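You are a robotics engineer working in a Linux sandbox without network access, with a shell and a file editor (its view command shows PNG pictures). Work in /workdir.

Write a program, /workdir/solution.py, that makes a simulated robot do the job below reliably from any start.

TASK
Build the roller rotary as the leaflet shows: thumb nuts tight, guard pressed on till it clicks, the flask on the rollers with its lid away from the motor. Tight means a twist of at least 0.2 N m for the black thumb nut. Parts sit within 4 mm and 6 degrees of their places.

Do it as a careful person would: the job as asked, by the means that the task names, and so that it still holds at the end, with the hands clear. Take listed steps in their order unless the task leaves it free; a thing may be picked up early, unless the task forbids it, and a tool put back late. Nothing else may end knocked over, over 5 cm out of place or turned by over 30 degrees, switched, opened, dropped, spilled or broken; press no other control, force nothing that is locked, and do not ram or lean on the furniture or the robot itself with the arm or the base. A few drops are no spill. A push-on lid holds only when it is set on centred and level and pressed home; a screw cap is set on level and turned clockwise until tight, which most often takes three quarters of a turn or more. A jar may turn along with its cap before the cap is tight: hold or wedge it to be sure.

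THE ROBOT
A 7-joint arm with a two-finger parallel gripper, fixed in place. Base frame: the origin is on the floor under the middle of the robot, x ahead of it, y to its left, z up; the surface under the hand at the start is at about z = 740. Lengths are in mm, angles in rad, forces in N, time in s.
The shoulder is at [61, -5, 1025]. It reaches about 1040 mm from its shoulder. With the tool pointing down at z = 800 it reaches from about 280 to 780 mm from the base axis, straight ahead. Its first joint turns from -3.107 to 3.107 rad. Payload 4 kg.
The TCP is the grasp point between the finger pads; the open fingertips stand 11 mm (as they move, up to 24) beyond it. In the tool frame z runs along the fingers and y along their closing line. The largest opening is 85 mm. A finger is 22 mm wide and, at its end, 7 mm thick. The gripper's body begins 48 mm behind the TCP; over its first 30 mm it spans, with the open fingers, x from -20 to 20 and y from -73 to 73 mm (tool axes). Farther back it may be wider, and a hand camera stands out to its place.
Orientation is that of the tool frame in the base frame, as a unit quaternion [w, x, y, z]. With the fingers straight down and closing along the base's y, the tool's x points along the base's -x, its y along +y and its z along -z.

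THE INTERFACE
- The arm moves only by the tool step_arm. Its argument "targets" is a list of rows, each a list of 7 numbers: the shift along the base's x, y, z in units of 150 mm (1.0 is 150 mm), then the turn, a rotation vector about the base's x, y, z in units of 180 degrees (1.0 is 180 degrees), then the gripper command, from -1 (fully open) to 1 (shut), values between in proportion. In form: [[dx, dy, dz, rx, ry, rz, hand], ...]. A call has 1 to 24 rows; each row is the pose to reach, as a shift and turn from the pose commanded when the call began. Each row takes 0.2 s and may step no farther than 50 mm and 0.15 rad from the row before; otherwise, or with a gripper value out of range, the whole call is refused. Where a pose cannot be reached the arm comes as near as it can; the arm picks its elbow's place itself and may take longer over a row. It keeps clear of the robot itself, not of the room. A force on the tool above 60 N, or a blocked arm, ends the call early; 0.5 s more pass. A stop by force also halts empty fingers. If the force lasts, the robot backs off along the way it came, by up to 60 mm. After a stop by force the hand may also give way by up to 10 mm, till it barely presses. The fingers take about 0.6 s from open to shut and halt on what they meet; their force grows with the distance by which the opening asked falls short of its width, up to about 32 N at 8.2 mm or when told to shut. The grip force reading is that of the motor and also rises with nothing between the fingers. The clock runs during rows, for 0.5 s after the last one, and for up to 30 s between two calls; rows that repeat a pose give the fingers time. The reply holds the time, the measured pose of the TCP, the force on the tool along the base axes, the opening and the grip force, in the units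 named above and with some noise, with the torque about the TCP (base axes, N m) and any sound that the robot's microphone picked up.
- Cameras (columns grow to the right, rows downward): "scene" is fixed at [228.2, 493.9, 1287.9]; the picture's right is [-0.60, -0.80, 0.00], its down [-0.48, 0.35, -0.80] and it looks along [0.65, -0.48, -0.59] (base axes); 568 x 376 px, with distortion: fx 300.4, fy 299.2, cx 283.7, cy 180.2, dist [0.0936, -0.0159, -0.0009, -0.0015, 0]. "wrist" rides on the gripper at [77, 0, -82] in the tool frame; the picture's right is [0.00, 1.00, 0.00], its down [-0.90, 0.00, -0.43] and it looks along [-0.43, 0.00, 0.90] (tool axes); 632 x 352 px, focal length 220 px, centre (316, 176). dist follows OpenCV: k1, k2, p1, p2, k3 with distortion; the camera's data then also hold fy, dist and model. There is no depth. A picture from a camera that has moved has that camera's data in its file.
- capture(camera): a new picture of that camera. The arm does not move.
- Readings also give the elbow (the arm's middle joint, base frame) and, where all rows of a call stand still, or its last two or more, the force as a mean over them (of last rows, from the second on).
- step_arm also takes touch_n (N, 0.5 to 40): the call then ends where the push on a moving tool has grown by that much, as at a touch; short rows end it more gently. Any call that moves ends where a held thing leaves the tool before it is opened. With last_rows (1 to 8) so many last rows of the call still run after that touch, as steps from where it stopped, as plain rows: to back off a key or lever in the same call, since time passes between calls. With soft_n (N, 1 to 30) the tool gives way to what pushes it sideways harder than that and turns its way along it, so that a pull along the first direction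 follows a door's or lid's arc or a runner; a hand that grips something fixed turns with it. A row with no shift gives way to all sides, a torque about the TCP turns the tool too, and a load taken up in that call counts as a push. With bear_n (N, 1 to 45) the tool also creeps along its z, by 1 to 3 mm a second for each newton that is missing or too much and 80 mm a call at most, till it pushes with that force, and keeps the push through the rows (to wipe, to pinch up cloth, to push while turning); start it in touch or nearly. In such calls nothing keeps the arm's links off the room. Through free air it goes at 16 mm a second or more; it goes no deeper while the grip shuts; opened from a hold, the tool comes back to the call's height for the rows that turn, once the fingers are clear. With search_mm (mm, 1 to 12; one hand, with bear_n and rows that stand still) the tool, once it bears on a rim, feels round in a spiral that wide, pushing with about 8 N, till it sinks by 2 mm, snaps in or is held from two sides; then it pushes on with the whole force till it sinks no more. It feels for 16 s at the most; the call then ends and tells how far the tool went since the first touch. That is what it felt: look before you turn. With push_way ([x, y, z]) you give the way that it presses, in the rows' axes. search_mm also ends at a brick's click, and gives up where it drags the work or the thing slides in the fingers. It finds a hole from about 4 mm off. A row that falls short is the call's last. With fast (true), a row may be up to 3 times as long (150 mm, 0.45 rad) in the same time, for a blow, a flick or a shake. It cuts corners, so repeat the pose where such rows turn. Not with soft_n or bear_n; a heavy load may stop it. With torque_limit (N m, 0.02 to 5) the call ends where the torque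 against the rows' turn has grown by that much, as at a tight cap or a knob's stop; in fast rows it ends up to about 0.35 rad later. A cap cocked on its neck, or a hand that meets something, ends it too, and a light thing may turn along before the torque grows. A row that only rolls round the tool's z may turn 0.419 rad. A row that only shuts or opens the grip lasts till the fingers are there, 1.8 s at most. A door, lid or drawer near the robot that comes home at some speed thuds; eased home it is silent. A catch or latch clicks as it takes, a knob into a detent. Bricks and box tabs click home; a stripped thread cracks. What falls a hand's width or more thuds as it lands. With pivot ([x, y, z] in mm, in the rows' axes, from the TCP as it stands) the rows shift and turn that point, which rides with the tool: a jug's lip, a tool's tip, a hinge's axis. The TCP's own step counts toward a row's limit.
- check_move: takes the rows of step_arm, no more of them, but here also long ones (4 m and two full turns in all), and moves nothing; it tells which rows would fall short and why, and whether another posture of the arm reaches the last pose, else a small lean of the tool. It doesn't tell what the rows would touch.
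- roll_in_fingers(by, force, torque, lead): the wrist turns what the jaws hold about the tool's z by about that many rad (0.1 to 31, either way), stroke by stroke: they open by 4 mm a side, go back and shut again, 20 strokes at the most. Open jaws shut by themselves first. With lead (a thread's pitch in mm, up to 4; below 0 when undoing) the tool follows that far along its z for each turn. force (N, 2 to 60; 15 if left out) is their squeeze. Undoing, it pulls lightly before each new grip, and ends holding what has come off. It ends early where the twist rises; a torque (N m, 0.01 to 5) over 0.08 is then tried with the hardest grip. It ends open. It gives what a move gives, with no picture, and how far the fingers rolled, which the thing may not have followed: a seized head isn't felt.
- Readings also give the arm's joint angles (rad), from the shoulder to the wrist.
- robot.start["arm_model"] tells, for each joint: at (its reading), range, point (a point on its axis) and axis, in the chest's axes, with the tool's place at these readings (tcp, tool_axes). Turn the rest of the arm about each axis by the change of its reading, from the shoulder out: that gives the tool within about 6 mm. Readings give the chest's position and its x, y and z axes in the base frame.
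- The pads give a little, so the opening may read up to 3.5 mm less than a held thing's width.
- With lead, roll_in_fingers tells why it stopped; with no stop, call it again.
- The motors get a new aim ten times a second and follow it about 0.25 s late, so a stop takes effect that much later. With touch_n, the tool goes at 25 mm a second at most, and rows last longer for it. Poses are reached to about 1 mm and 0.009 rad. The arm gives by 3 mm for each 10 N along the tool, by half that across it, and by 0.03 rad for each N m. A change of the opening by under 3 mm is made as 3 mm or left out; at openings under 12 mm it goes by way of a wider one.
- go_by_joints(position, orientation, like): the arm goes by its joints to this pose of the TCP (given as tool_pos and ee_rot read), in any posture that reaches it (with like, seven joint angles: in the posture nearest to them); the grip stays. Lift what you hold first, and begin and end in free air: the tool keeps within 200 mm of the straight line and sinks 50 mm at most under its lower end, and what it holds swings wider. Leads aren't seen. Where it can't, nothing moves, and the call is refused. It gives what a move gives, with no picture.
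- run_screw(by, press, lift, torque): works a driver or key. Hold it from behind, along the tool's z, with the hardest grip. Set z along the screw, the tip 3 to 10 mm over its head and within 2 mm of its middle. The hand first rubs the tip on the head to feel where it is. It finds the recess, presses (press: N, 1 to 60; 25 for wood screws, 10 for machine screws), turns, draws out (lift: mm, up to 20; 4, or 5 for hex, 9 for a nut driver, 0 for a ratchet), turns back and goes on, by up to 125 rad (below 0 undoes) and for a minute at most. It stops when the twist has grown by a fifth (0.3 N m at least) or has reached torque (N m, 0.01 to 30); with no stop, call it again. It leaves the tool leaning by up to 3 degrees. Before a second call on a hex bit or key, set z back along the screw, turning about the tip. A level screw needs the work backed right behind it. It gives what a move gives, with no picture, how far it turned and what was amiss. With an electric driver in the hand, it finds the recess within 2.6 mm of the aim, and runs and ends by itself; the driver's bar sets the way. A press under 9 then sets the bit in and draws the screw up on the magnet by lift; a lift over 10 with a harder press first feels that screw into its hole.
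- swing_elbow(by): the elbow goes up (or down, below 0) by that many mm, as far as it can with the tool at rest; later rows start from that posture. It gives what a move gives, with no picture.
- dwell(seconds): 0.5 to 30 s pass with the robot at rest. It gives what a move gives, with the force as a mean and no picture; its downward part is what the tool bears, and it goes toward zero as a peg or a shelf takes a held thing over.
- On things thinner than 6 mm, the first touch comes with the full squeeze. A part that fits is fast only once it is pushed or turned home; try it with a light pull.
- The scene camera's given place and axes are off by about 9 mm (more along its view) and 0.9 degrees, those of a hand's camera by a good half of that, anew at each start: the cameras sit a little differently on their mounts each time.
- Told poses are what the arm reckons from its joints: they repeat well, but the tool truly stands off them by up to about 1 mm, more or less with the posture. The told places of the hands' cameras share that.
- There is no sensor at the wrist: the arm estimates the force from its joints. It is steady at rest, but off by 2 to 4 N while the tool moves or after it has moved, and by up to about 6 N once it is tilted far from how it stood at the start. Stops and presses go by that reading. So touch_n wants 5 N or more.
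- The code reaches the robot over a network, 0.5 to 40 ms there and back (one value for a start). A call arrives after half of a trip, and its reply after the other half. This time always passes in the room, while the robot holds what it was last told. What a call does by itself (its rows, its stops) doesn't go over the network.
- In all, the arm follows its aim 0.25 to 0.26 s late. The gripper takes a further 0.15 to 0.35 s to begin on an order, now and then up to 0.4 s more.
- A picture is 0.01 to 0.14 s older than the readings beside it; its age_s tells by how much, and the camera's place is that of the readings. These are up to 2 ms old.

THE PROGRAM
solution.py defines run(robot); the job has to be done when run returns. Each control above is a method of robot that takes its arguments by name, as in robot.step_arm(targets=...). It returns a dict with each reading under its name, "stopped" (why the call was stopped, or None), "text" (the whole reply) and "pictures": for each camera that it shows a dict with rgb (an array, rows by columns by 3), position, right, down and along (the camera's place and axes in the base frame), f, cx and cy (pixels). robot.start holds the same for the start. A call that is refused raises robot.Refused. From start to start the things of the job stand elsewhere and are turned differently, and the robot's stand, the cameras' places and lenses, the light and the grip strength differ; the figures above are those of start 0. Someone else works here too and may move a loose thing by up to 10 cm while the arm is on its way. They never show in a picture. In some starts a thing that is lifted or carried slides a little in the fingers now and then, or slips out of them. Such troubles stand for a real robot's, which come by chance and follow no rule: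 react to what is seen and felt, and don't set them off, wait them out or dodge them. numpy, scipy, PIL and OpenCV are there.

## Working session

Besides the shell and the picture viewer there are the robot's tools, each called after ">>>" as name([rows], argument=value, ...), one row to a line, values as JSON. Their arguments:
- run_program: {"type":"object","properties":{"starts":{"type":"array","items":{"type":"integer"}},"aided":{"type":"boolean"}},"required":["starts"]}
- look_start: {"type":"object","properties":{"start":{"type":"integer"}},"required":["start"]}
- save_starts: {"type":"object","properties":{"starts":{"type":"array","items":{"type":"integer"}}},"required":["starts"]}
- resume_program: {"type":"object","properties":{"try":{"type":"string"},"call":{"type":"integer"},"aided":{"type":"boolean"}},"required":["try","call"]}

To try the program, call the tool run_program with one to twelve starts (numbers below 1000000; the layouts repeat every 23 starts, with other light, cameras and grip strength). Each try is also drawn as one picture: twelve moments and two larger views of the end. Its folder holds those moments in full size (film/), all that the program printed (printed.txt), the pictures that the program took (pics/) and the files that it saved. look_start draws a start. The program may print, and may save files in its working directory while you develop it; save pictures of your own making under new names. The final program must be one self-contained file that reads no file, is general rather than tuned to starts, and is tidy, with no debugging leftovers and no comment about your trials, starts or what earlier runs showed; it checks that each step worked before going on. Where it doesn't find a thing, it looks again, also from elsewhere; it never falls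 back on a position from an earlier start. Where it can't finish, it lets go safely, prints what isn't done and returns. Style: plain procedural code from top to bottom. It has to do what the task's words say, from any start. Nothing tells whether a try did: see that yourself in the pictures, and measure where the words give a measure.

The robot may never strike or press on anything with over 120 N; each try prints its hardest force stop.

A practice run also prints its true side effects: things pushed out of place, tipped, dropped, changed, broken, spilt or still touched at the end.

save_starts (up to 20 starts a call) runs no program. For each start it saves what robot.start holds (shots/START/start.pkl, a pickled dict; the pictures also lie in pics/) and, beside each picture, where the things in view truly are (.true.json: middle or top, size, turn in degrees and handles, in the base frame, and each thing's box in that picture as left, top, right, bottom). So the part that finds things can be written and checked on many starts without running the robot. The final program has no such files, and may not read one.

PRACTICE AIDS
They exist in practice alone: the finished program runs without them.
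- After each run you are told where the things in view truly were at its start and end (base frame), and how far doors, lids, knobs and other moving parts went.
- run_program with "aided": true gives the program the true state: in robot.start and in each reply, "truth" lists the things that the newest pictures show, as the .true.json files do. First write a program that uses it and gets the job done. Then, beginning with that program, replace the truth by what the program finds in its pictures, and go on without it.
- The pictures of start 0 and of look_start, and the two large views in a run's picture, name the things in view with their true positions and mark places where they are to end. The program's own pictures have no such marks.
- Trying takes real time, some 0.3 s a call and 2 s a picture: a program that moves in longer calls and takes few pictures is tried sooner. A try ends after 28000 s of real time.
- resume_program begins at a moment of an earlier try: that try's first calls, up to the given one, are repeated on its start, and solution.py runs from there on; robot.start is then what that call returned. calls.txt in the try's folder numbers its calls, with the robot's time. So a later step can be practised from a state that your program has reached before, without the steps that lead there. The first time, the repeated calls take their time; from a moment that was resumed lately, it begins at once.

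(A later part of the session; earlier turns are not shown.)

>>> run_program(starts=[271,272,273,274,275,276,277,278,279,280,281])

```text
start 271: the program ran to its end; ended at 1601 s after 393 calls; force stops 0; side effects: none; picture: runs/055_start271/film.png
truly, at the start (base frame, mm): rotary base middle [603.0, 45.0, 780.0], turned -95.0 degrees; drive motor middle [517.0, -184.0, 761.0], turned -97.0 degrees; bearing block middle [699.0, -141.0, 765.0], turned 165.0 degrees; keeper bar middle [623.0, -305.0, 745.0], turned 127.0 degrees; bearing block middle [699.0, -215.0, 765.0], turned -170.0 degrees; keeper bar middle [392.0, -123.0, 745.0], turned 116.0 degrees; blue roller middle [577.0, 394.0, 765.0], turned -94.0 degrees; blue roller middle [639.0, 389.0, 765.0], turned -94.0 degrees; steel flask middle [433.0, 300.0, 767.0], turned -52.0 degrees; black thumb nut middle [486.0, -50.0, 750.0], turned 40.0 degrees; black thumb nut middle [727.0, 48.0, 750.0], turned -100.0 degrees; black thumb nut middle [489.0, -102.0, 750.0], turned 10.0 degrees; black thumb nut middle [731.0, 131.0, 750.0], turned -43.0 degrees; wheel guard middle [419.0, -322.0, 751.0], turned -124.0 degrees; brown gift box lid flap middle [623.0, -520.0, 741.0], turned to 0.0 degrees (shut 90.0, open 0.0)
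truly, at the end (base frame, mm): rotary base middle [600.0, 32.0, 780.0], turned -93.0 degrees; drive motor middle [605.0, 129.0, 773.0], turned -93.0 degrees; bearing block middle [602.0, 79.0, 777.0], turned 177.0 degrees; keeper bar middle [594.0, -85.0, 807.0], turned 177.0 degrees; bearing block middle [594.0, -84.0, 777.0], turned 177.0 degrees; keeper bar middle [602.0, 79.0, 807.0], turned 177.0 degrees; blue roller middle [620.0, 5.0, 793.0], turned -93.0 degrees; blue roller middle [578.0, 8.0, 793.0], turned -93.0 degrees; steel flask middle [598.0, -5.0, 826.0], turned -93.0 degrees; black thumb nut middle [645.0, 77.0, 822.0], turned 14.0 degrees; black thumb nut middle [551.0, -83.0, 822.0], turned -131.0 degrees; black thumb nut middle [559.0, 81.0, 822.0], turned 1.0 degrees; black thumb nut middle [637.0, -87.0, 822.0], turned -82.0 degrees; wheel guard middle [604.0, 106.0, 785.0], turned -92.0 degrees; rotary leaflet middle [871.0, 81.0, 873.0], turned -90.0 degrees
truly, parts that move: brown gift box lid flap turns from 90 (shut) to 0 (open) degrees: 0 at the start, 0 to 0 on the way, 0 at the end; brown gift box left lid wing turns from 90 (shut) to 0 (open) degrees: 0 at the start, 0 to 0 on the way, 0 at the end
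Trouble with a bearing block on its studs: the block did not come up (stopped in row 6: the held thing left the tool; the commanded pose is now the measured one).
Trouble with a bearing block on its studs: the block was not laid down (stopped in row 5: the force on the tool changed by as much as was asked; the commanded pose now lies on the row's line, as far along as the tool got).
Trouble with a thumb nut tight: the fingers lost the nut.
The rotary is built.

start 272: the program ran to its end; ended at 1222 s after 312 calls; force stops 0; side effects: none; picture: runs/055_start272/film.png
truly, at the start (base frame, mm): rotary base middle [574.0, -22.0, 780.0], turned -84.0 degrees; drive motor middle [715.0, -110.0, 761.0], turned 102.0 degrees; bearing block middle [715.0, -433.0, 765.0], turned 60.0 degrees; keeper bar middle [538.0, -301.0, 745.0], turned 133.0 degrees; bearing block middle [400.0, -32.0, 765.0], turned 24.0 degrees; keeper bar middle [712.0, -274.0, 745.0], turned -79.0 degrees; blue roller middle [541.0, 252.0, 765.0], turned -90.0 degrees; blue roller middle [603.0, 252.0, 765.0], turned -90.0 degrees; steel flask middle [768.0, 300.0, 767.0], turned -17.0 degrees; black thumb nut middle [417.0, 224.0, 750.0], turned 6.0 degrees; black thumb nut middle [457.0, -113.0, 750.0], turned -107.0 degrees; black thumb nut middle [628.0, -227.0, 750.0], turned -152.0 degrees; black thumb nut middle [726.0, 19.0, 750.0], turned 24.0 degrees; wheel guard middle [541.0, -462.0, 751.0], turned -134.0 degrees
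truly, at the end (base frame, mm): rotary base middle [574.0, -22.0, 780.0], turned -84.0 degrees; drive motor middle [564.0, 75.0, 773.0], turned -84.0 degrees; bearing block middle [586.0, -137.0, 777.0], turned -174.0 degrees; keeper bar middle [585.0, -138.0, 807.0], turned -174.0 degrees; bearing block middle [569.0, 25.0, 777.0], turned 6.0 degrees; keeper bar middle [569.0, 25.0, 807.0], turned 6.0 degrees; blue roller middle [597.0, -44.0, 793.0], turned -84.0 degrees; blue roller middle [555.0, -48.0, 793.0], turned -84.0 degrees; steel flask middle [577.0, -57.0, 826.0], turned -84.0 degrees; black thumb nut middle [628.0, -134.0, 822.0], turned -52.0 degrees; black thumb nut middle [612.0, 30.0, 822.0], turned -112.0 degrees; black thumb nut middle [526.0, 21.0, 822.0], turned -146.0 degrees; black thumb nut middle [543.0, -142.0, 822.0], turned -11.0 degrees; wheel guard middle [566.0, 52.0, 785.0], turned -84.0 degrees; rotary leaflet middle [881.0, -33.0, 873.0], turned -91.0 degrees; roller rest middle [607.0, 250.0, 749.0], turned -90.0 degrees
truly, parts that move: brown gift box lid flap turns from 90 (shut) to 0 (open) degrees: 0 at the start, 0 to 0 on the way, 0 at the end; brown gift box left lid wing turns from 90 (shut) to 0 (open) degrees: 0 at the start, 0 to 0 on the way, 0 at the end
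The rotary is built.

start 273: the program ran to its end; ended at 1304 s after 339 calls; force stops 0; side effects: none; picture: runs/055_start273/film.png
truly, at the start (base frame, mm): rotary base middle [643.0, 139.0, 780.0], turned 86.0 degrees; drive motor middle [523.0, -332.0, 761.0], turned -52.0 degrees; bearing block middle [698.0, -159.0, 765.0], turned 5.0 degrees; keeper bar middle [644.0, -295.0, 745.0], turned 89.0 degrees; bearing block middle [564.0, -99.0, 765.0], turned 48.0 degrees; keeper bar middle [773.0, -4.0, 745.0], turned 105.0 degrees; blue roller middle [513.0, 336.0, 755.0], turned -94.0 degrees; blue roller middle [668.0, 437.0, 765.0], turned -69.0 degrees; steel flask middle [787.0, 567.0, 767.0], turned 101.0 degrees; black thumb nut middle [416.0, 156.0, 750.0], turned -150.0 degrees; black thumb nut middle [768.0, 184.0, 750.0], turned -14.0 degrees; black thumb nut middle [506.0, 172.0, 750.0], turned 118.0 degrees; black thumb nut middle [478.0, -5.0, 750.0], turned 45.0 degrees; wheel guard middle [381.0, -181.0, 751.0], turned -146.0 degrees
truly, at the end (base frame, mm): rotary base middle [644.0, 138.0, 780.0], turned 86.0 degrees; drive motor middle [637.0, 41.0, 773.0], turned 86.0 degrees; bearing block middle [653.0, 255.0, 777.0], turned -4.0 degrees; keeper bar middle [652.0, 255.0, 807.0], turned 176.0 degrees; bearing block middle [641.0, 92.0, 777.0], turned -4.0 degrees; keeper bar middle [640.0, 92.0, 807.0], turned 176.0 degrees; blue roller middle [667.0, 162.0, 793.0], turned 86.0 degrees; blue roller middle [625.0, 165.0, 793.0], turned 86.0 degrees; steel flask middle [646.0, 173.0, 826.0], turned 86.0 degrees; black thumb nut middle [609.0, 258.0, 822.0], turned 177.0 degrees; black thumb nut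 middle [683.0, 88.0, 822.0], turned -42.0 degrees; black thumb nut middle [597.0, 95.0, 822.0], turned 86.0 degrees; black thumb nut middle [695.0, 252.0, 822.0], turned 66.0 degrees; wheel guard middle [638.0, 65.0, 785.0], turned 86.0 degrees; roller rest middle [674.0, 437.0, 749.0], turned -69.0 degrees; rotary leaflet middle [928.0, 200.0, 873.0], turned -91.0 degrees
truly, parts that move: brown gift box left lid wing turns from 90 (shut) to 0 (open) degrees: 0 at the start, 0 to 0 on the way, 0 at the end; brown gift box lid flap turns from 90 (shut) to 0 (open) degrees: 0 at the start, 0 to 0 on the way, 0 at the end; brown gift box lid turns from 90 (shut) to 0 (open) degrees: 0 at the start, 0 to 0 on the way, 0 at the end
Trouble with a roller in its notches: no grasp was found for the roller where it lay.
Trouble with a thumb nut tight: the nut is not where it was.
The rotary is built.

start 274: the program ran to its end; ended at 1442 s after 406 calls; force stops 0; side effects: none; picture: runs/055_start274/film.png
truly, at the start (base frame, mm): rotary base middle [676.0, 15.0, 780.0], turned -89.0 degrees; drive motor middle [490.0, -431.0, 761.0], turned -111.0 degrees; bearing block middle [510.0, -81.0, 765.0], turned -45.0 degrees; keeper bar middle [544.0, -226.0, 745.0], turned -44.0 degrees; bearing block middle [737.0, -206.0, 765.0], turned 149.0 degrees; keeper bar middle [702.0, -305.0, 745.0], turned -8.0 degrees; blue roller middle [565.0, 202.0, 755.0], turned 1.0 degrees; blue roller middle [785.0, 137.0, 755.0], turned 89.0 degrees; steel flask middle [620.0, 410.0, 767.0], turned -63.0 degrees; black thumb nut middle [535.0, 25.0, 750.0], turned 124.0 degrees; black thumb nut middle [460.0, 67.0, 750.0], turned 106.0 degrees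; black thumb nut middle [526.0, -327.0, 750.0], turned 119.0 degrees; black thumb nut middle [765.0, -362.0, 750.0], turned 141.0 degrees; wheel guard middle [732.0, -444.0, 751.0], turned -91.0 degrees; roller rest middle [643.0, 317.0, 749.0], turned -74.0 degrees
truly, at the end (base frame, mm): rotary base middle [676.0, 16.0, 780.0], turned -89.0 degrees; drive motor middle [674.0, 112.0, 773.0], turned -89.0 degrees; bearing block middle [676.0, 62.0, 777.0], turned 1.0 degrees; keeper bar middle [675.0, 63.0, 807.0], turned 2.0 degrees; bearing block middle [679.0, -101.0, 777.0], turned -179.0 degrees; keeper bar middle [678.0, -101.0, 807.0], turned 1.0 degrees; blue roller middle [698.0, -8.0, 793.0], turned -89.0 degrees; blue roller middle [656.0, -9.0, 793.0], turned -88.0 degrees; steel flask middle [678.0, -21.0, 826.0], turned -89.0 degrees; black thumb nut middle [632.0, 62.0, 822.0], turned 102.0 degrees; black thumb nut middle [718.0, 64.0, 822.0], turned 68.0 degrees; black thumb nut middle [722.0, -100.0, 822.0], turned 110.0 degrees; black thumb nut middle [636.0, -102.0, 822.0], turned 135.0 degrees; wheel guard middle [675.0, 90.0, 785.0], turned -89.0 degrees; rotary leaflet middle [933.0, 26.0, 873.0], turned -91.0 degrees; roller rest middle [643.0, 317.0, 749.0], turned -74.0 degrees
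truly, parts that move: brown gift box lid flap turns from 90 (shut) to 0 (open) degrees: 0 at the start, 0 to 0 on the way, 0 at the end; brown gift box lid turns from 90 (shut) to 0 (open) degrees: 0 at the start, 0 to 0 on the way, 0 at the end; brown gift box left lid wing turns from 90 (shut) to 0 (open) degrees: 0 at the start, 0 to 0 on the way, 0 at the end
Trouble with a bearing block on its studs: the arm was stopped on its way (stopped in row 4: the held thing left the tool; the commanded pose is now the measured one).
Trouble with a bearing block on its studs: the block is not where it was.
Trouble with a keeper bar on its studs: the bar did not come up (stopped in row 6: the held thing left the tool; the commanded pose is now the measured one).
The rotary is built.

start 275: the program ran to its end; ended at 1377 s after 341 calls; force stops 0; side effects: none; picture: runs/055_start275/film.png
truly, at the start (base frame, mm): rotary base middle [630.0, 137.0, 780.0], turned 92.0 degrees; drive motor middle [555.0, -64.0, 761.0], turned 135.0 degrees; bearing block middle [411.0, 153.0, 765.0], turned 101.0 degrees; keeper bar middle [335.0, -189.0, 745.0], turned -115.0 degrees; bearing block middle [601.0, -140.0, 765.0], turned 10.0 degrees; keeper bar middle [711.0, -264.0, 745.0], turned -14.0 degrees; blue roller middle [414.0, 354.0, 755.0], turned -73.0 degrees; blue roller middle [672.0, 437.0, 765.0], turned -102.0 degrees; steel flask middle [799.0, 419.0, 769.0], turned -4.0 degrees; black thumb nut middle [481.0, 162.0, 750.0], turned -178.0 degrees; black thumb nut middle [527.0, 118.0, 750.0], turned -151.0 degrees; black thumb nut middle [655.0, -72.0, 750.0], turned -51.0 degrees; black thumb nut middle [453.0, -117.0, 750.0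], turned -49.0 degrees; wheel guard middle [581.0, -266.0, 751.0], turned 93.0 degrees; rotary leaflet middle [852.0, 97.0, 873.0], turned -87.0 degrees
truly, at the end (base frame, mm): rotary base middle [630.0, 137.0, 780.0], turned 92.0 degrees; drive motor middle [634.0, 41.0, 773.0], turned 92.0 degrees; bearing block middle [625.0, 254.0, 777.0], turned 2.0 degrees; keeper bar middle [625.0, 254.0, 807.0], turned -178.0 degrees; bearing block middle [632.0, 91.0, 777.0], turned 2.0 degrees; keeper bar middle [632.0, 90.0, 807.0], turned 2.0 degrees; blue roller middle [608.0, 162.0, 793.0], turned 92.0 degrees; blue roller middle [650.0, 163.0, 793.0], turned 92.0 degrees; steel flask middle [628.0, 172.0, 826.0], turned 92.0 degrees; black thumb nut middle [668.0, 256.0, 822.0], turned 150.0 degrees; black thumb nut middle [675.0, 92.0, 822.0], turned 175.0 degrees; black thumb nut middle [589.0, 88.0, 822.0], turned -68.0 degrees; black thumb nut middle [582.0, 252.0, 822.0], turned -26.0 degrees; wheel guard middle [633.0, 63.0, 785.0], turned 92.0 degrees; rotary leaflet middle [852.0, 97.0, 873.0], turned -87.0 degrees; roller rest middle [678.0, 435.0, 749.0], turned -102.0 degrees
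truly, parts that move: brown gift box left lid wing turns from 90 (shut) to 0 (open) degrees: 0 at the start, 0 to 0 on the way, 0 at the end; brown gift box lid flap turns from 90 (shut) to 0 (open) degrees: 0 at the start, 0 to 0 on the way, 0 at the end; brown gift box lid turns from 90 (shut) to 0 (open) degrees: 0 at the start, 0 to 0 on the way, 0 at the end
Trouble with a keeper bar on its studs: the bar did not come up (stopped in row 6: the held thing left the tool; the commanded pose is now the measured one).
Trouble with a thumb nut tight: the nut is not where it was.
The rotary is built.

start 276: the program ran to its end; ended at 1239 s after 310 calls; force stops 0; side effects: none; picture: runs/055_start276/film.png
truly, at the start (base frame, mm): rotary base middle [619.0, 123.0, 780.0], turned -93.0 degrees; drive motor middle [613.0, -324.0, 761.0], turned -94.0 degrees; bearing block middle [436.0, 124.0, 765.0], turned -175.0 degrees; keeper bar middle [482.0, -165.0, 745.0], turned 124.0 degrees; bearing block middle [366.0, -236.0, 765.0], turned -155.0 degrees; keeper bar middle [735.0, -75.0, 745.0], turned -93.0 degrees; blue roller middle [629.0, 408.0, 765.0], turned -90.0 degrees; blue roller middle [691.0, 408.0, 765.0], turned -90.0 degrees; steel flask middle [875.0, 396.0, 767.0], turned -127.0 degrees; black thumb nut middle [723.0, 163.0, 750.0], turned 65.0 degrees; black thumb nut middle [356.0, -55.0, 750.0], turned 136.0 degrees; black thumb nut middle [432.0, -9.0, 750.0], turned -34.0 degrees; black thumb nut middle [490.0, 193.0, 750.0], turned -140.0 degrees; wheel guard middle [642.0, -171.0, 751.0], turned 76.0 degrees; roller rest middle [697.0, 406.0, 749.0], turned -90.0 degrees
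truly, at the end (base frame, mm): rotary base middle [619.0, 123.0, 780.0], turned -93.0 degrees; drive motor middle [625.0, 220.0, 773.0], turned -93.0 degrees; bearing block middle [622.0, 170.0, 777.0], turned 177.0 degrees; keeper bar middle [612.0, 6.0, 807.0], turned 177.0 degrees; bearing block middle [612.0, 7.0, 777.0], turned 177.0 degrees; keeper bar middle [622.0, 170.0, 807.0], turned -3.0 degrees; blue roller middle [597.0, 101.0, 793.0], turned -93.0 degrees; blue roller middle [639.0, 97.0, 793.0], turned -93.0 degrees; steel flask middle [617.0, 87.0, 826.0], turned -93.0 degrees; black thumb nut middle [570.0, 8.0, 822.0], turned 21.0 degrees; black thumb nut middle [655.0, 3.0, 822.0], turned 123.0 degrees; black thumb nut middle [579.0, 172.0, 822.0], turned -44.0 degrees; black thumb nut middle [665.0, 167.0, 822.0], turned 179.0 degrees; wheel guard middle [624.0, 197.0, 785.0], turned -93.0 degrees; rotary leaflet middle [866.0, 104.0, 873.0], turned -90.0 degrees; roller rest middle [696.0, 406.0, 749.0], turned -90.0 degrees
truly, parts that move: brown gift box left lid wing turns from 90 (shut) to 0 (open) degrees: 0 at the start, 0 to 0 on the way, 0 at the end; brown gift box lid flap turns from 90 (shut) to 0 (open) degrees: 0 at the start, 0 to 0 on the way, 0 at the end; brown gift box lid turns from 90 (shut) to 0 (open) degrees: 0 at the start, 0 to 0 on the way, 0 at the end
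The rotary is built.

start 277: the program ran to its end; ended at 1304 s after 354 calls; force stops 0; side effects: none; picture: runs/055_start277/film.png
truly, at the start (base frame, mm): rotary base middle [618.0, 106.0, 780.0], turned -77.0 degrees; drive motor middle [352.0, 1.0, 761.0], turned 167.0 degrees; bearing block middle [624.0, -228.0, 765.0], turned 57.0 degrees; keeper bar middle [510.0, -126.0, 745.0], turned -155.0 degrees; bearing block middle [369.0, -189.0, 765.0], turned 99.0 degrees; keeper bar middle [454.0, 19.0, 745.0], turned -34.0 degrees; blue roller middle [529.0, 453.0, 765.0], turned -92.0 degrees; blue roller middle [591.0, 450.0, 765.0], turned -92.0 degrees; steel flask middle [773.0, 437.0, 767.0], turned 21.0 degrees; black thumb nut middle [449.0, 380.0, 750.0], turned 20.0 degrees; black thumb nut middle [385.0, 96.0, 750.0], turned -24.0 degrees; black thumb nut middle [471.0, 159.0, 750.0], turned -102.0 degrees; black thumb nut middle [464.0, 226.0, 750.0], turned -6.0 degrees; wheel guard middle [471.0, -319.0, 751.0], turned 178.0 degrees
truly, at the end (base frame, mm): rotary base middle [618.0, 106.0, 780.0], turned -77.0 degrees; drive motor middle [597.0, 201.0, 773.0], turned -77.0 degrees; bearing block middle [608.0, 152.0, 777.0], turned 13.0 degrees; keeper bar middle [644.0, -8.0, 807.0], turned -167.0 degrees; bearing block middle [644.0, -7.0, 777.0], turned -167.0 degrees; keeper bar middle [607.0, 152.0, 807.0], turned 13.0 degrees; blue roller middle [645.0, 87.0, 793.0], turned -77.0 degrees; blue roller middle [604.0, 77.0, 793.0], turned -77.0 degrees; steel flask middle [627.0, 71.0, 826.0], turned -77.0 degrees; black thumb nut middle [686.0, 2.0, 822.0], turned -39.0 degrees; black thumb nut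 middle [602.0, -18.0, 822.0], turned -64.0 degrees; black thumb nut middle [566.0, 142.0, 822.0], turned -114.0 degrees; black thumb nut middle [650.0, 161.0, 822.0], turned -48.0 degrees; wheel guard middle [602.0, 178.0, 785.0], turned -77.0 degrees; rotary leaflet middle [856.0, 79.0, 873.0], turned -84.0 degrees; roller rest middle [597.0, 449.0, 749.0], turned -92.0 degrees
truly, parts that move: brown gift box left lid wing turns from 90 (shut) to 0 (open) degrees: 0 at the start, 0 to 0 on the way, 0 at the end; brown gift box lid flap turns from 90 (shut) to 0 (open) degrees: 0 at the start, 0 to 0 on the way, 0 at the end
Trouble with a bearing block on its studs: the arm was stopped on its way (stopped in row 6: the held thing left the tool; the commanded pose is now the measured one).
Trouble with a thumb nut tight: the nut did not come up (stopped in row 6: the held thing left the tool; the commanded pose is now the measured one).
Trouble with a thumb nut tight: the nut is not where it was.
The rotary is built.

start 278: the program ran to its end; ended at 1324 s after 343 calls; force stops 0; side effects: none; picture: runs/055_start278/film.png
truly, at the start (base frame, mm): rotary base middle [658.0, -40.0, 780.0], turned -90.0 degrees; drive motor middle [682.0, -228.0, 761.0], turned 168.0 degrees; bearing block middle [448.0, -58.0, 765.0], turned -158.0 degrees; keeper bar middle [730.0, -314.0, 745.0], turned 175.0 degrees; bearing block middle [587.0, -477.0, 765.0], turned 17.0 degrees; keeper bar middle [611.0, -411.0, 745.0], turned -179.0 degrees; blue roller middle [570.0, 278.0, 755.0], turned -73.0 degrees; blue roller middle [761.0, 275.0, 765.0], turned -86.0 degrees; steel flask middle [463.0, 50.0, 767.0], turned 82.0 degrees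; black thumb nut middle [781.0, -5.0, 750.0], turned -143.0 degrees; black thumb nut middle [449.0, -139.0, 750.0], turned 66.0 degrees; black thumb nut middle [574.0, 135.0, 750.0], turned -23.0 degrees; black thumb nut middle [595.0, -299.0, 750.0], turned -74.0 degrees; wheel guard middle [478.0, -236.0, 751.0], turned 89.0 degrees
truly, at the end (base frame, mm): rotary base middle [658.0, -40.0, 780.0], turned -90.0 degrees; drive motor middle [658.0, 57.0, 773.0], turned -90.0 degrees; bearing block middle [658.0, 7.0, 777.0], turned -180.0 degrees; keeper bar middle [657.0, 7.0, 807.0], turned -180.0 degrees; bearing block middle [658.0, -157.0, 777.0], turned 0.0 degrees; keeper bar middle [657.0, -157.0, 807.0], turned -180.0 degrees; blue roller middle [637.0, -65.0, 793.0], turned -90.0 degrees; blue roller middle [679.0, -66.0, 793.0], turned -90.0 degrees; steel flask middle [658.0, -75.0, 825.0], turned -90.0 degrees; black thumb nut middle [615.0, -157.0, 822.0], turned 178.0 degrees; black thumb nut middle [701.0, -157.0, 822.0], turned 30.0 degrees; black thumb nut middle [701.0, 7.0, 822.0], turned -67.0 degrees; black thumb nut middle [615.0, 7.0, 822.0], turned -72.0 degrees; wheel guard middle [658.0, 34.0, 785.0], turned -90.0 degrees; rotary leaflet middle [929.0, -77.0, 873.0], turned -90.0 degrees; roller rest middle [765.0, 274.0, 749.0], turned -86.0 degrees
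truly, parts that move: brown gift box lid flap turns from 90 (shut) to 0 (open) degrees: 0 at the start, 0 to 0 on the way, 0 at the end; brown gift box left lid wing turns from 90 (shut) to 0 (open) degrees: 0 at the start, 0 to 0 on the way, 0 at the end
Trouble with a roller in its notches: no grasp was found for the roller where it lay.
Trouble with a roller in its notches: no grasp was found for the roller where it lay.
Trouble with a roller in its notches: the fingers can't get at the roller.
Trouble with a keeper bar on its studs: the grasp missed the bar.
The rotary is built.

start 279: the program ran to its end; ended at 1246 s after 326 calls; force stops 0; side effects: none; picture: runs/055_start279/film.png
truly, at the start (base frame, mm): rotary base middle [625.0, 46.0, 780.0], turned -92.0 degrees; drive motor middle [419.0, 0.0, 761.0], turned 5.0 degrees; bearing block middle [515.0, 103.0, 765.0], turned -101.0 degrees; keeper bar middle [523.0, -108.0, 745.0], turned -100.0 degrees; bearing block middle [665.0, -336.0, 765.0], turned 72.0 degrees; keeper bar middle [667.0, -213.0, 745.0], turned 152.0 degrees; blue roller middle [526.0, 423.0, 765.0], turned -108.0 degrees; blue roller middle [585.0, 404.0, 765.0], turned -108.0 degrees; steel flask middle [706.0, 351.0, 767.0], turned 70.0 degrees; black thumb nut middle [727.0, 99.0, 750.0], turned -14.0 degrees; black thumb nut middle [512.0, -3.0, 750.0], turned -41.0 degrees; black thumb nut middle [498.0, 228.0, 750.0], turned -117.0 degrees; black thumb nut middle [446.0, -140.0, 750.0], turned -153.0 degrees; wheel guard middle [419.0, -319.0, 751.0], turned 160.0 degrees; brown gift box lid flap middle [623.0, -520.0, 741.0], turned to 0.0 degrees (shut 90.0, open 0.0)
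truly, at the end (base frame, mm): rotary base middle [625.0, 46.0, 780.0], turned -92.0 degrees; drive motor middle [628.0, 143.0, 773.0], turned -92.0 degrees; bearing block middle [627.0, 93.0, 777.0], turned 178.0 degrees; keeper bar middle [626.0, 93.0, 807.0], turned -2.0 degrees; bearing block middle [621.0, -71.0, 777.0], turned 178.0 degrees; keeper bar middle [621.0, -71.0, 807.0], turned 177.0 degrees; blue roller middle [646.0, 20.0, 793.0], turned -92.0 degrees; blue roller middle [603.0, 21.0, 793.0], turned -92.0 degrees; steel flask middle [624.0, 10.0, 825.0], turned -92.0 degrees; black thumb nut middle [670.0, 91.0, 822.0], turned -45.0 degrees; black thumb nut middle [584.0, 94.0, 822.0], turned -52.0 degrees; black thumb nut middle [578.0, -70.0, 822.0], turned -174.0 degrees; black thumb nut middle [664.0, -73.0, 822.0], turned -170.0 degrees; wheel guard middle [628.0, 120.0, 785.0], turned -92.0 degrees; rotary leaflet middle [881.0, 75.0, 873.0], turned -91.0 degrees
truly, parts that move: brown gift box lid flap turns from 90 (shut) to 0 (open) degrees: 0 at the start, 0 to 0 on the way, 0 at the end; brown gift box left lid wing turns from 90 (shut) to 0 (open) degrees: 0 at the start, 0 to 0 on the way, 0 at the end
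The rotary is built.

start 280: the program ran to its end; ended at 1485 s after 415 calls; force stops 0; side effects: none; picture: runs/055_start280/film.png
truly, at the start (base frame, mm): rotary base middle [707.0, 165.0, 780.0], turned -104.0 degrees; drive motor middle [537.0, -256.0, 761.0], turned -110.0 degrees; bearing block middle [405.0, -142.0, 765.0], turned 142.0 degrees; keeper bar middle [604.0, -102.0, 745.0], turned -70.0 degrees; bearing block middle [514.0, 94.0, 765.0], turned -59.0 degrees; keeper bar middle [695.0, -224.0, 745.0], turned -91.0 degrees; blue roller middle [640.0, 505.0, 765.0], turned -99.0 degrees; blue roller middle [383.0, 294.0, 755.0], turned -89.0 degrees; steel flask middle [863.0, 476.0, 767.0], turned 151.0 degrees; black thumb nut middle [578.0, 243.0, 750.0], turned 101.0 degrees; black thumb nut middle [478.0, 301.0, 750.0], turned -74.0 degrees; black thumb nut middle [733.0, 353.0, 750.0], turned -118.0 degrees; black thumb nut middle [781.0, -34.0, 750.0], turned 47.0 degrees; wheel guard middle [388.0, 88.0, 751.0], turned 91.0 degrees
truly, at the end (base frame, mm): rotary base middle [707.0, 165.0, 780.0], turned -104.0 degrees; drive motor middle [731.0, 258.0, 773.0], turned -104.0 degrees; bearing block middle [679.0, 51.0, 777.0], turned 166.0 degrees; keeper bar middle [718.0, 210.0, 807.0], turned -14.0 degrees; bearing block middle [719.0, 210.0, 777.0], turned -14.0 degrees; keeper bar middle [678.0, 51.0, 807.0], turned -14.0 degrees; blue roller middle [722.0, 135.0, 793.0], turned -104.0 degrees; blue roller middle [681.0, 145.0, 793.0], turned -104.0 degrees; steel flask middle [908.0, 676.0, 767.0], turned 162.0 degrees; black thumb nut middle [761.0, 200.0, 822.0], turned 64.0 degrees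; black thumb nut middle [720.0, 41.0, 822.0], turned -130.0 degrees; black thumb nut middle [637.0, 62.0, 822.0], turned 169.0 degrees; black thumb nut middle [677.0, 221.0, 822.0], turned 83.0 degrees; wheel guard middle [726.0, 236.0, 785.0], turned -104.0 degrees; roller rest middle [705.0, 493.0, 749.0], turned -99.0 degrees
truly, parts that move: brown gift box lid flap turns from 90 (shut) to 0 (open) degrees: 0 at the start, 0 to 0 on the way, 0 at the end; brown gift box right lid wing turns from 90 (shut) to 0 (open) degrees: 0 at the start, 0 to 0 on the way, 0 at the end; brown gift box left lid wing turns from 90 (shut) to 0 (open) degrees: 0 at the start, 0 to 0 on the way, 0 at the end; brown gift box left back ear turns from 90 (shut) to 0 (open) degrees: 0 at the start, 0 to 0 on the way, 0 at the end; brown gift box lid turns from 90 (shut) to 0 (open) degrees: 0 at the start, 0 to 0 on the way, 0 at the end
Trouble with the guard clicked on: the arm was stopped on its way (stopped in row 24: the held thing left the tool; the commanded pose is now the measured one).
Trouble with the flask on the rollers: the flask did not come up (stopped in row 6: the held thing left the tool; the commanded pose is now the measured one).
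Trouble with the flask on the rollers: no grasp was found for the flask where it lay.
Trouble with the flask on the rollers: the fingers can't get at the flask.
Trouble with the flask on the rollers: the fingers can't get at the flask.
Trouble with the flask on the rollers: the fingers can't get at the flask.
Trouble with the flask on the rollers: the fingers can't get at the flask.
Trouble with the flask on the rollers: the fingers can't get at the flask.
Trouble with the flask on the rollers: the fingers can't get at the flask.
Trouble with the flask on the rollers: the fingers can't get at the flask.
Trouble with the flask on the rollers: the fingers can't get at the flask.
Trouble with the flask on the rollers: the fingers can't get at the flask.
Trouble with the flask on the rollers: the fingers can't get at the flask.
Trouble with the flask on the rollers: the fingers can't get at the flask.
Trouble with the flask on the rollers: the fingers can't get at the flask.
Stopped: the flask on the rollers was tried 14 times.
Not done: the flask on the rollers.

start 281: the program ran to its end; ended at 1521 s after 428 calls; force stops 0; side effects: none; picture: runs/055_start281/film.png
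truly, at the start (base frame, mm): rotary base middle [608.0, 10.0, 780.0], turned -90.0 degrees; drive motor middle [375.0, -26.0, 761.0], turned -156.0 degrees; bearing block middle [717.0, -127.0, 765.0], turned 84.0 degrees; keeper bar middle [641.0, -265.0, 745.0], turned -153.0 degrees; bearing block middle [548.0, -237.0, 765.0], turned 93.0 degrees; keeper bar middle [672.0, -365.0, 745.0], turned 33.0 degrees; blue roller middle [603.0, 340.0, 765.0], turned -97.0 degrees; blue roller middle [665.0, 332.0, 765.0], turned -97.0 degrees; steel flask middle [408.0, 90.0, 767.0], turned -66.0 degrees; black thumb nut middle [498.0, 17.0, 750.0], turned -130.0 degrees; black thumb nut middle [709.0, -41.0, 750.0], turned -105.0 degrees; black thumb nut middle [395.0, -330.0, 750.0], turned 111.0 degrees; black thumb nut middle [554.0, -349.0, 750.0], turned 63.0 degrees; wheel guard middle [357.0, -176.0, 751.0], turned 128.0 degrees; roller rest middle [670.0, 330.0, 749.0], turned -97.0 degrees
truly, at the end (base frame, mm): rotary base middle [608.0, 10.0, 780.0], turned -90.0 degrees; drive motor middle [608.0, 107.0, 773.0], turned -90.0 degrees; bearing block middle [609.0, 58.0, 777.0], turned 180.0 degrees; keeper bar middle [608.0, 57.0, 807.0], turned 180.0 degrees; bearing block middle [608.0, -107.0, 777.0], turned 180.0 degrees; keeper bar middle [608.0, -107.0, 807.0], turned 0.0 degrees; blue roller middle [630.0, -15.0, 793.0], turned -90.0 degrees; blue roller middle [587.0, -16.0, 793.0], turned -90.0 degrees; steel flask middle [608.0, -25.0, 825.0], turned -90.0 degrees; black thumb nut middle [651.0, 57.0, 822.0], turned -148.0 degrees; black thumb nut middle [565.0, 57.0, 822.0], turned -124.0 degrees; black thumb nut middle [651.0, -107.0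, 822.0], turned 120.0 degrees; black thumb nut middle [565.0, -107.0, 822.0], turned 59.0 degrees; wheel guard middle [608.0, 84.0, 785.0], turned -90.0 degrees; rotary leaflet middle [872.0, -24.0, 873.0], turned -91.0 degrees; roller rest middle [672.0, 330.0, 749.0], turned -97.0 degrees
truly, parts that move: brown gift box lid flap turns from 90 (shut) to 0 (open) degrees: 0 at the start, 0 to 0 on the way, 0 at the end; brown gift box left lid wing turns from 90 (shut) to 0 (open) degrees: 0 at the start, 0 to 0 on the way, 0 at the end; brown gift box lid turns from 90 (shut) to 0 (open) degrees: 0 at the start, 0 to 0 on the way, 0 at the end
Trouble with a bearing block on its studs: the arm was stopped on its way (stopped in row 15: the held thing left the tool; the commanded pose is now the measured one).
Trouble with the guard clicked on: the guard did not come up (stopped in row 6: the held thing left the tool; the commanded pose is now the measured one).
Trouble with the flask on the rollers: the flask is not where it was.
The rotary is built.
```

View /workdir/runs/055_start280/film.png

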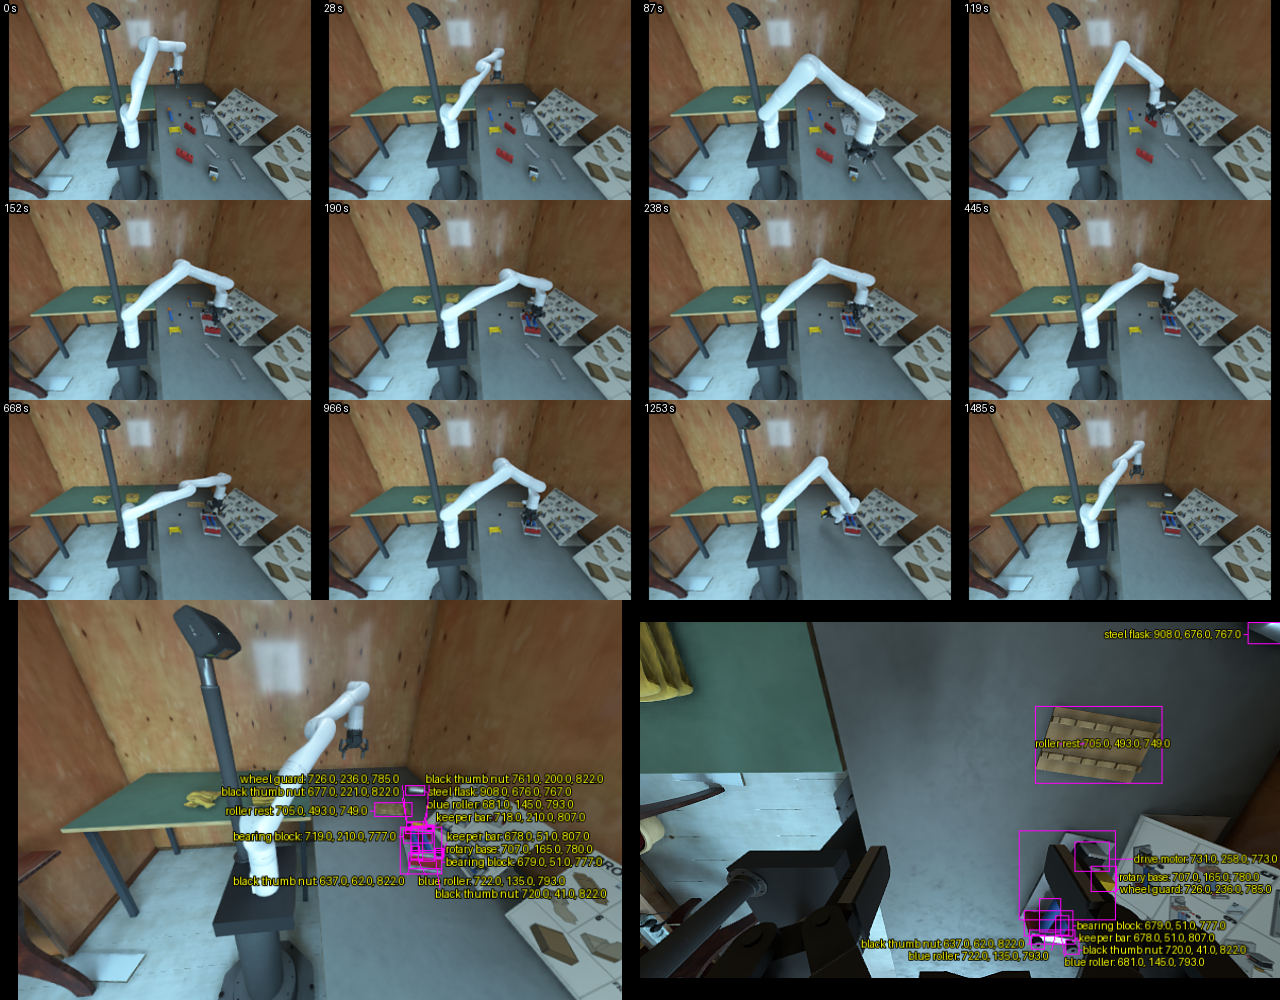

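```bash
cd /workdir; grep -n "roll_in" runs/055_start271/calls.txt | cut -c1-260; echo; sed -n 1,3p runs/055_start271/calls.txt | cut -c1-300; echo; sed -n 325,372p runs/055_start280/calls.txt | cut -c1-200; ls runs/055_start280/pics | tail -70 | grep png | tr '\n' ' '
```

```text
228:228 465.1 s roll_in_fingers
230:230 537.4 s roll_in_fingers
232:232 587.2 s roll_in_fingers
234:234 649.2 s roll_in_fingers
254:254 733.5 s roll_in_fingers
256:256 806.8 s roll_in_fingers
258:258 865.6 s roll_in_fingers
260:260 910.8 s roll_in_fingers
280:280 995.6 s roll_in_fingers
282:282 1068.2 s roll_in_fingers
284:284 1139.5 s roll_in_fingers
297:297 1196.6 s roll_in_fingers
299:299 1208.7 s roll_in_fingers
319:319 1296.1 s roll_in_fingers
321:321 1369.1 s roll_in_fingers
323:323 1418.8 s roll_in_fingers
325:325 1494.2 s roll_in_fingers

1 4.2 s go_by_joints
2 7.0 s step_arm
3 7.0 s capture

325 1320.3 s capture
326 1325.7 s step_arm
327 1326.6 s step_arm
328 1326.6 s capture
329 1330.7 s step_arm
330 1331.8 s step_arm
331 1333.6 s step_arm
332 1333.6 s capture
333 1339.2 s step_arm
334 1340.2 s step_arm
335 1340.2 s capture
336 1344.1 s step_arm
337 1345.2 s step_arm
338 1346.5 s step_arm
339 1346.6 s capture
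340 1352.1 s step_arm
341 1353.0 s step_arm
342 1353.1 s capture
343 1357.1 s step_arm
344 1358.3 s step_arm
345 1359.7 s step_arm
346 1359.7 s capture
347 1365.1 s step_arm
348 1366.0 s step_arm
349 1366.1 s capture
350 1370.4 s step_arm
351 1371.5 s step_arm
352 1372.9 s step_arm
353 1372.9 s capture
354 1378.3 s step_arm
355 1379.2 s step_arm
356 1379.3 s capture
357 1382.9 s step_arm
358 1384.1 s step_arm
359 1385.4 s step_arm
360 1385.4 s capture
361 1390.9 s step_arm
362 1391.8 s step_arm
363 1391.9 s capture
364 1395.2 s step_arm
365 1396.3 s step_arm
366 1397.8 s step_arm
367 1397.8 s capture
368 1403.2 s step_arm
369 1404.1 s step_arm
370 1404.2 s capture
371 1407.8 s step_arm
372 1408.9 s step_arm
318_wrist.png 324_wrist.png 331_wrist.png 334_wrist.png 338_wrist.png 343_wrist.png 354_wrist.png 358_wrist.png 361_wrist.png 368_wrist.png 371_wrist.png 375_wrist.png 378_wrist.png 382_wrist.png 385_wrist.png 389_wrist.png 392_wrist.png 396_wrist.png 399_wrist.png 403_wrist.png 407_wrist.png 411_wrist.png 414_wrist.png 418_wrist.png 421_wrist.png 425_wrist.png 428_wrist.png 432_wrist.png 436_wrist.png 440_wrist.png 443_wrist.png 447_wrist.png 451_wrist.png 455_wrist.png 458_wrist.png 
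```

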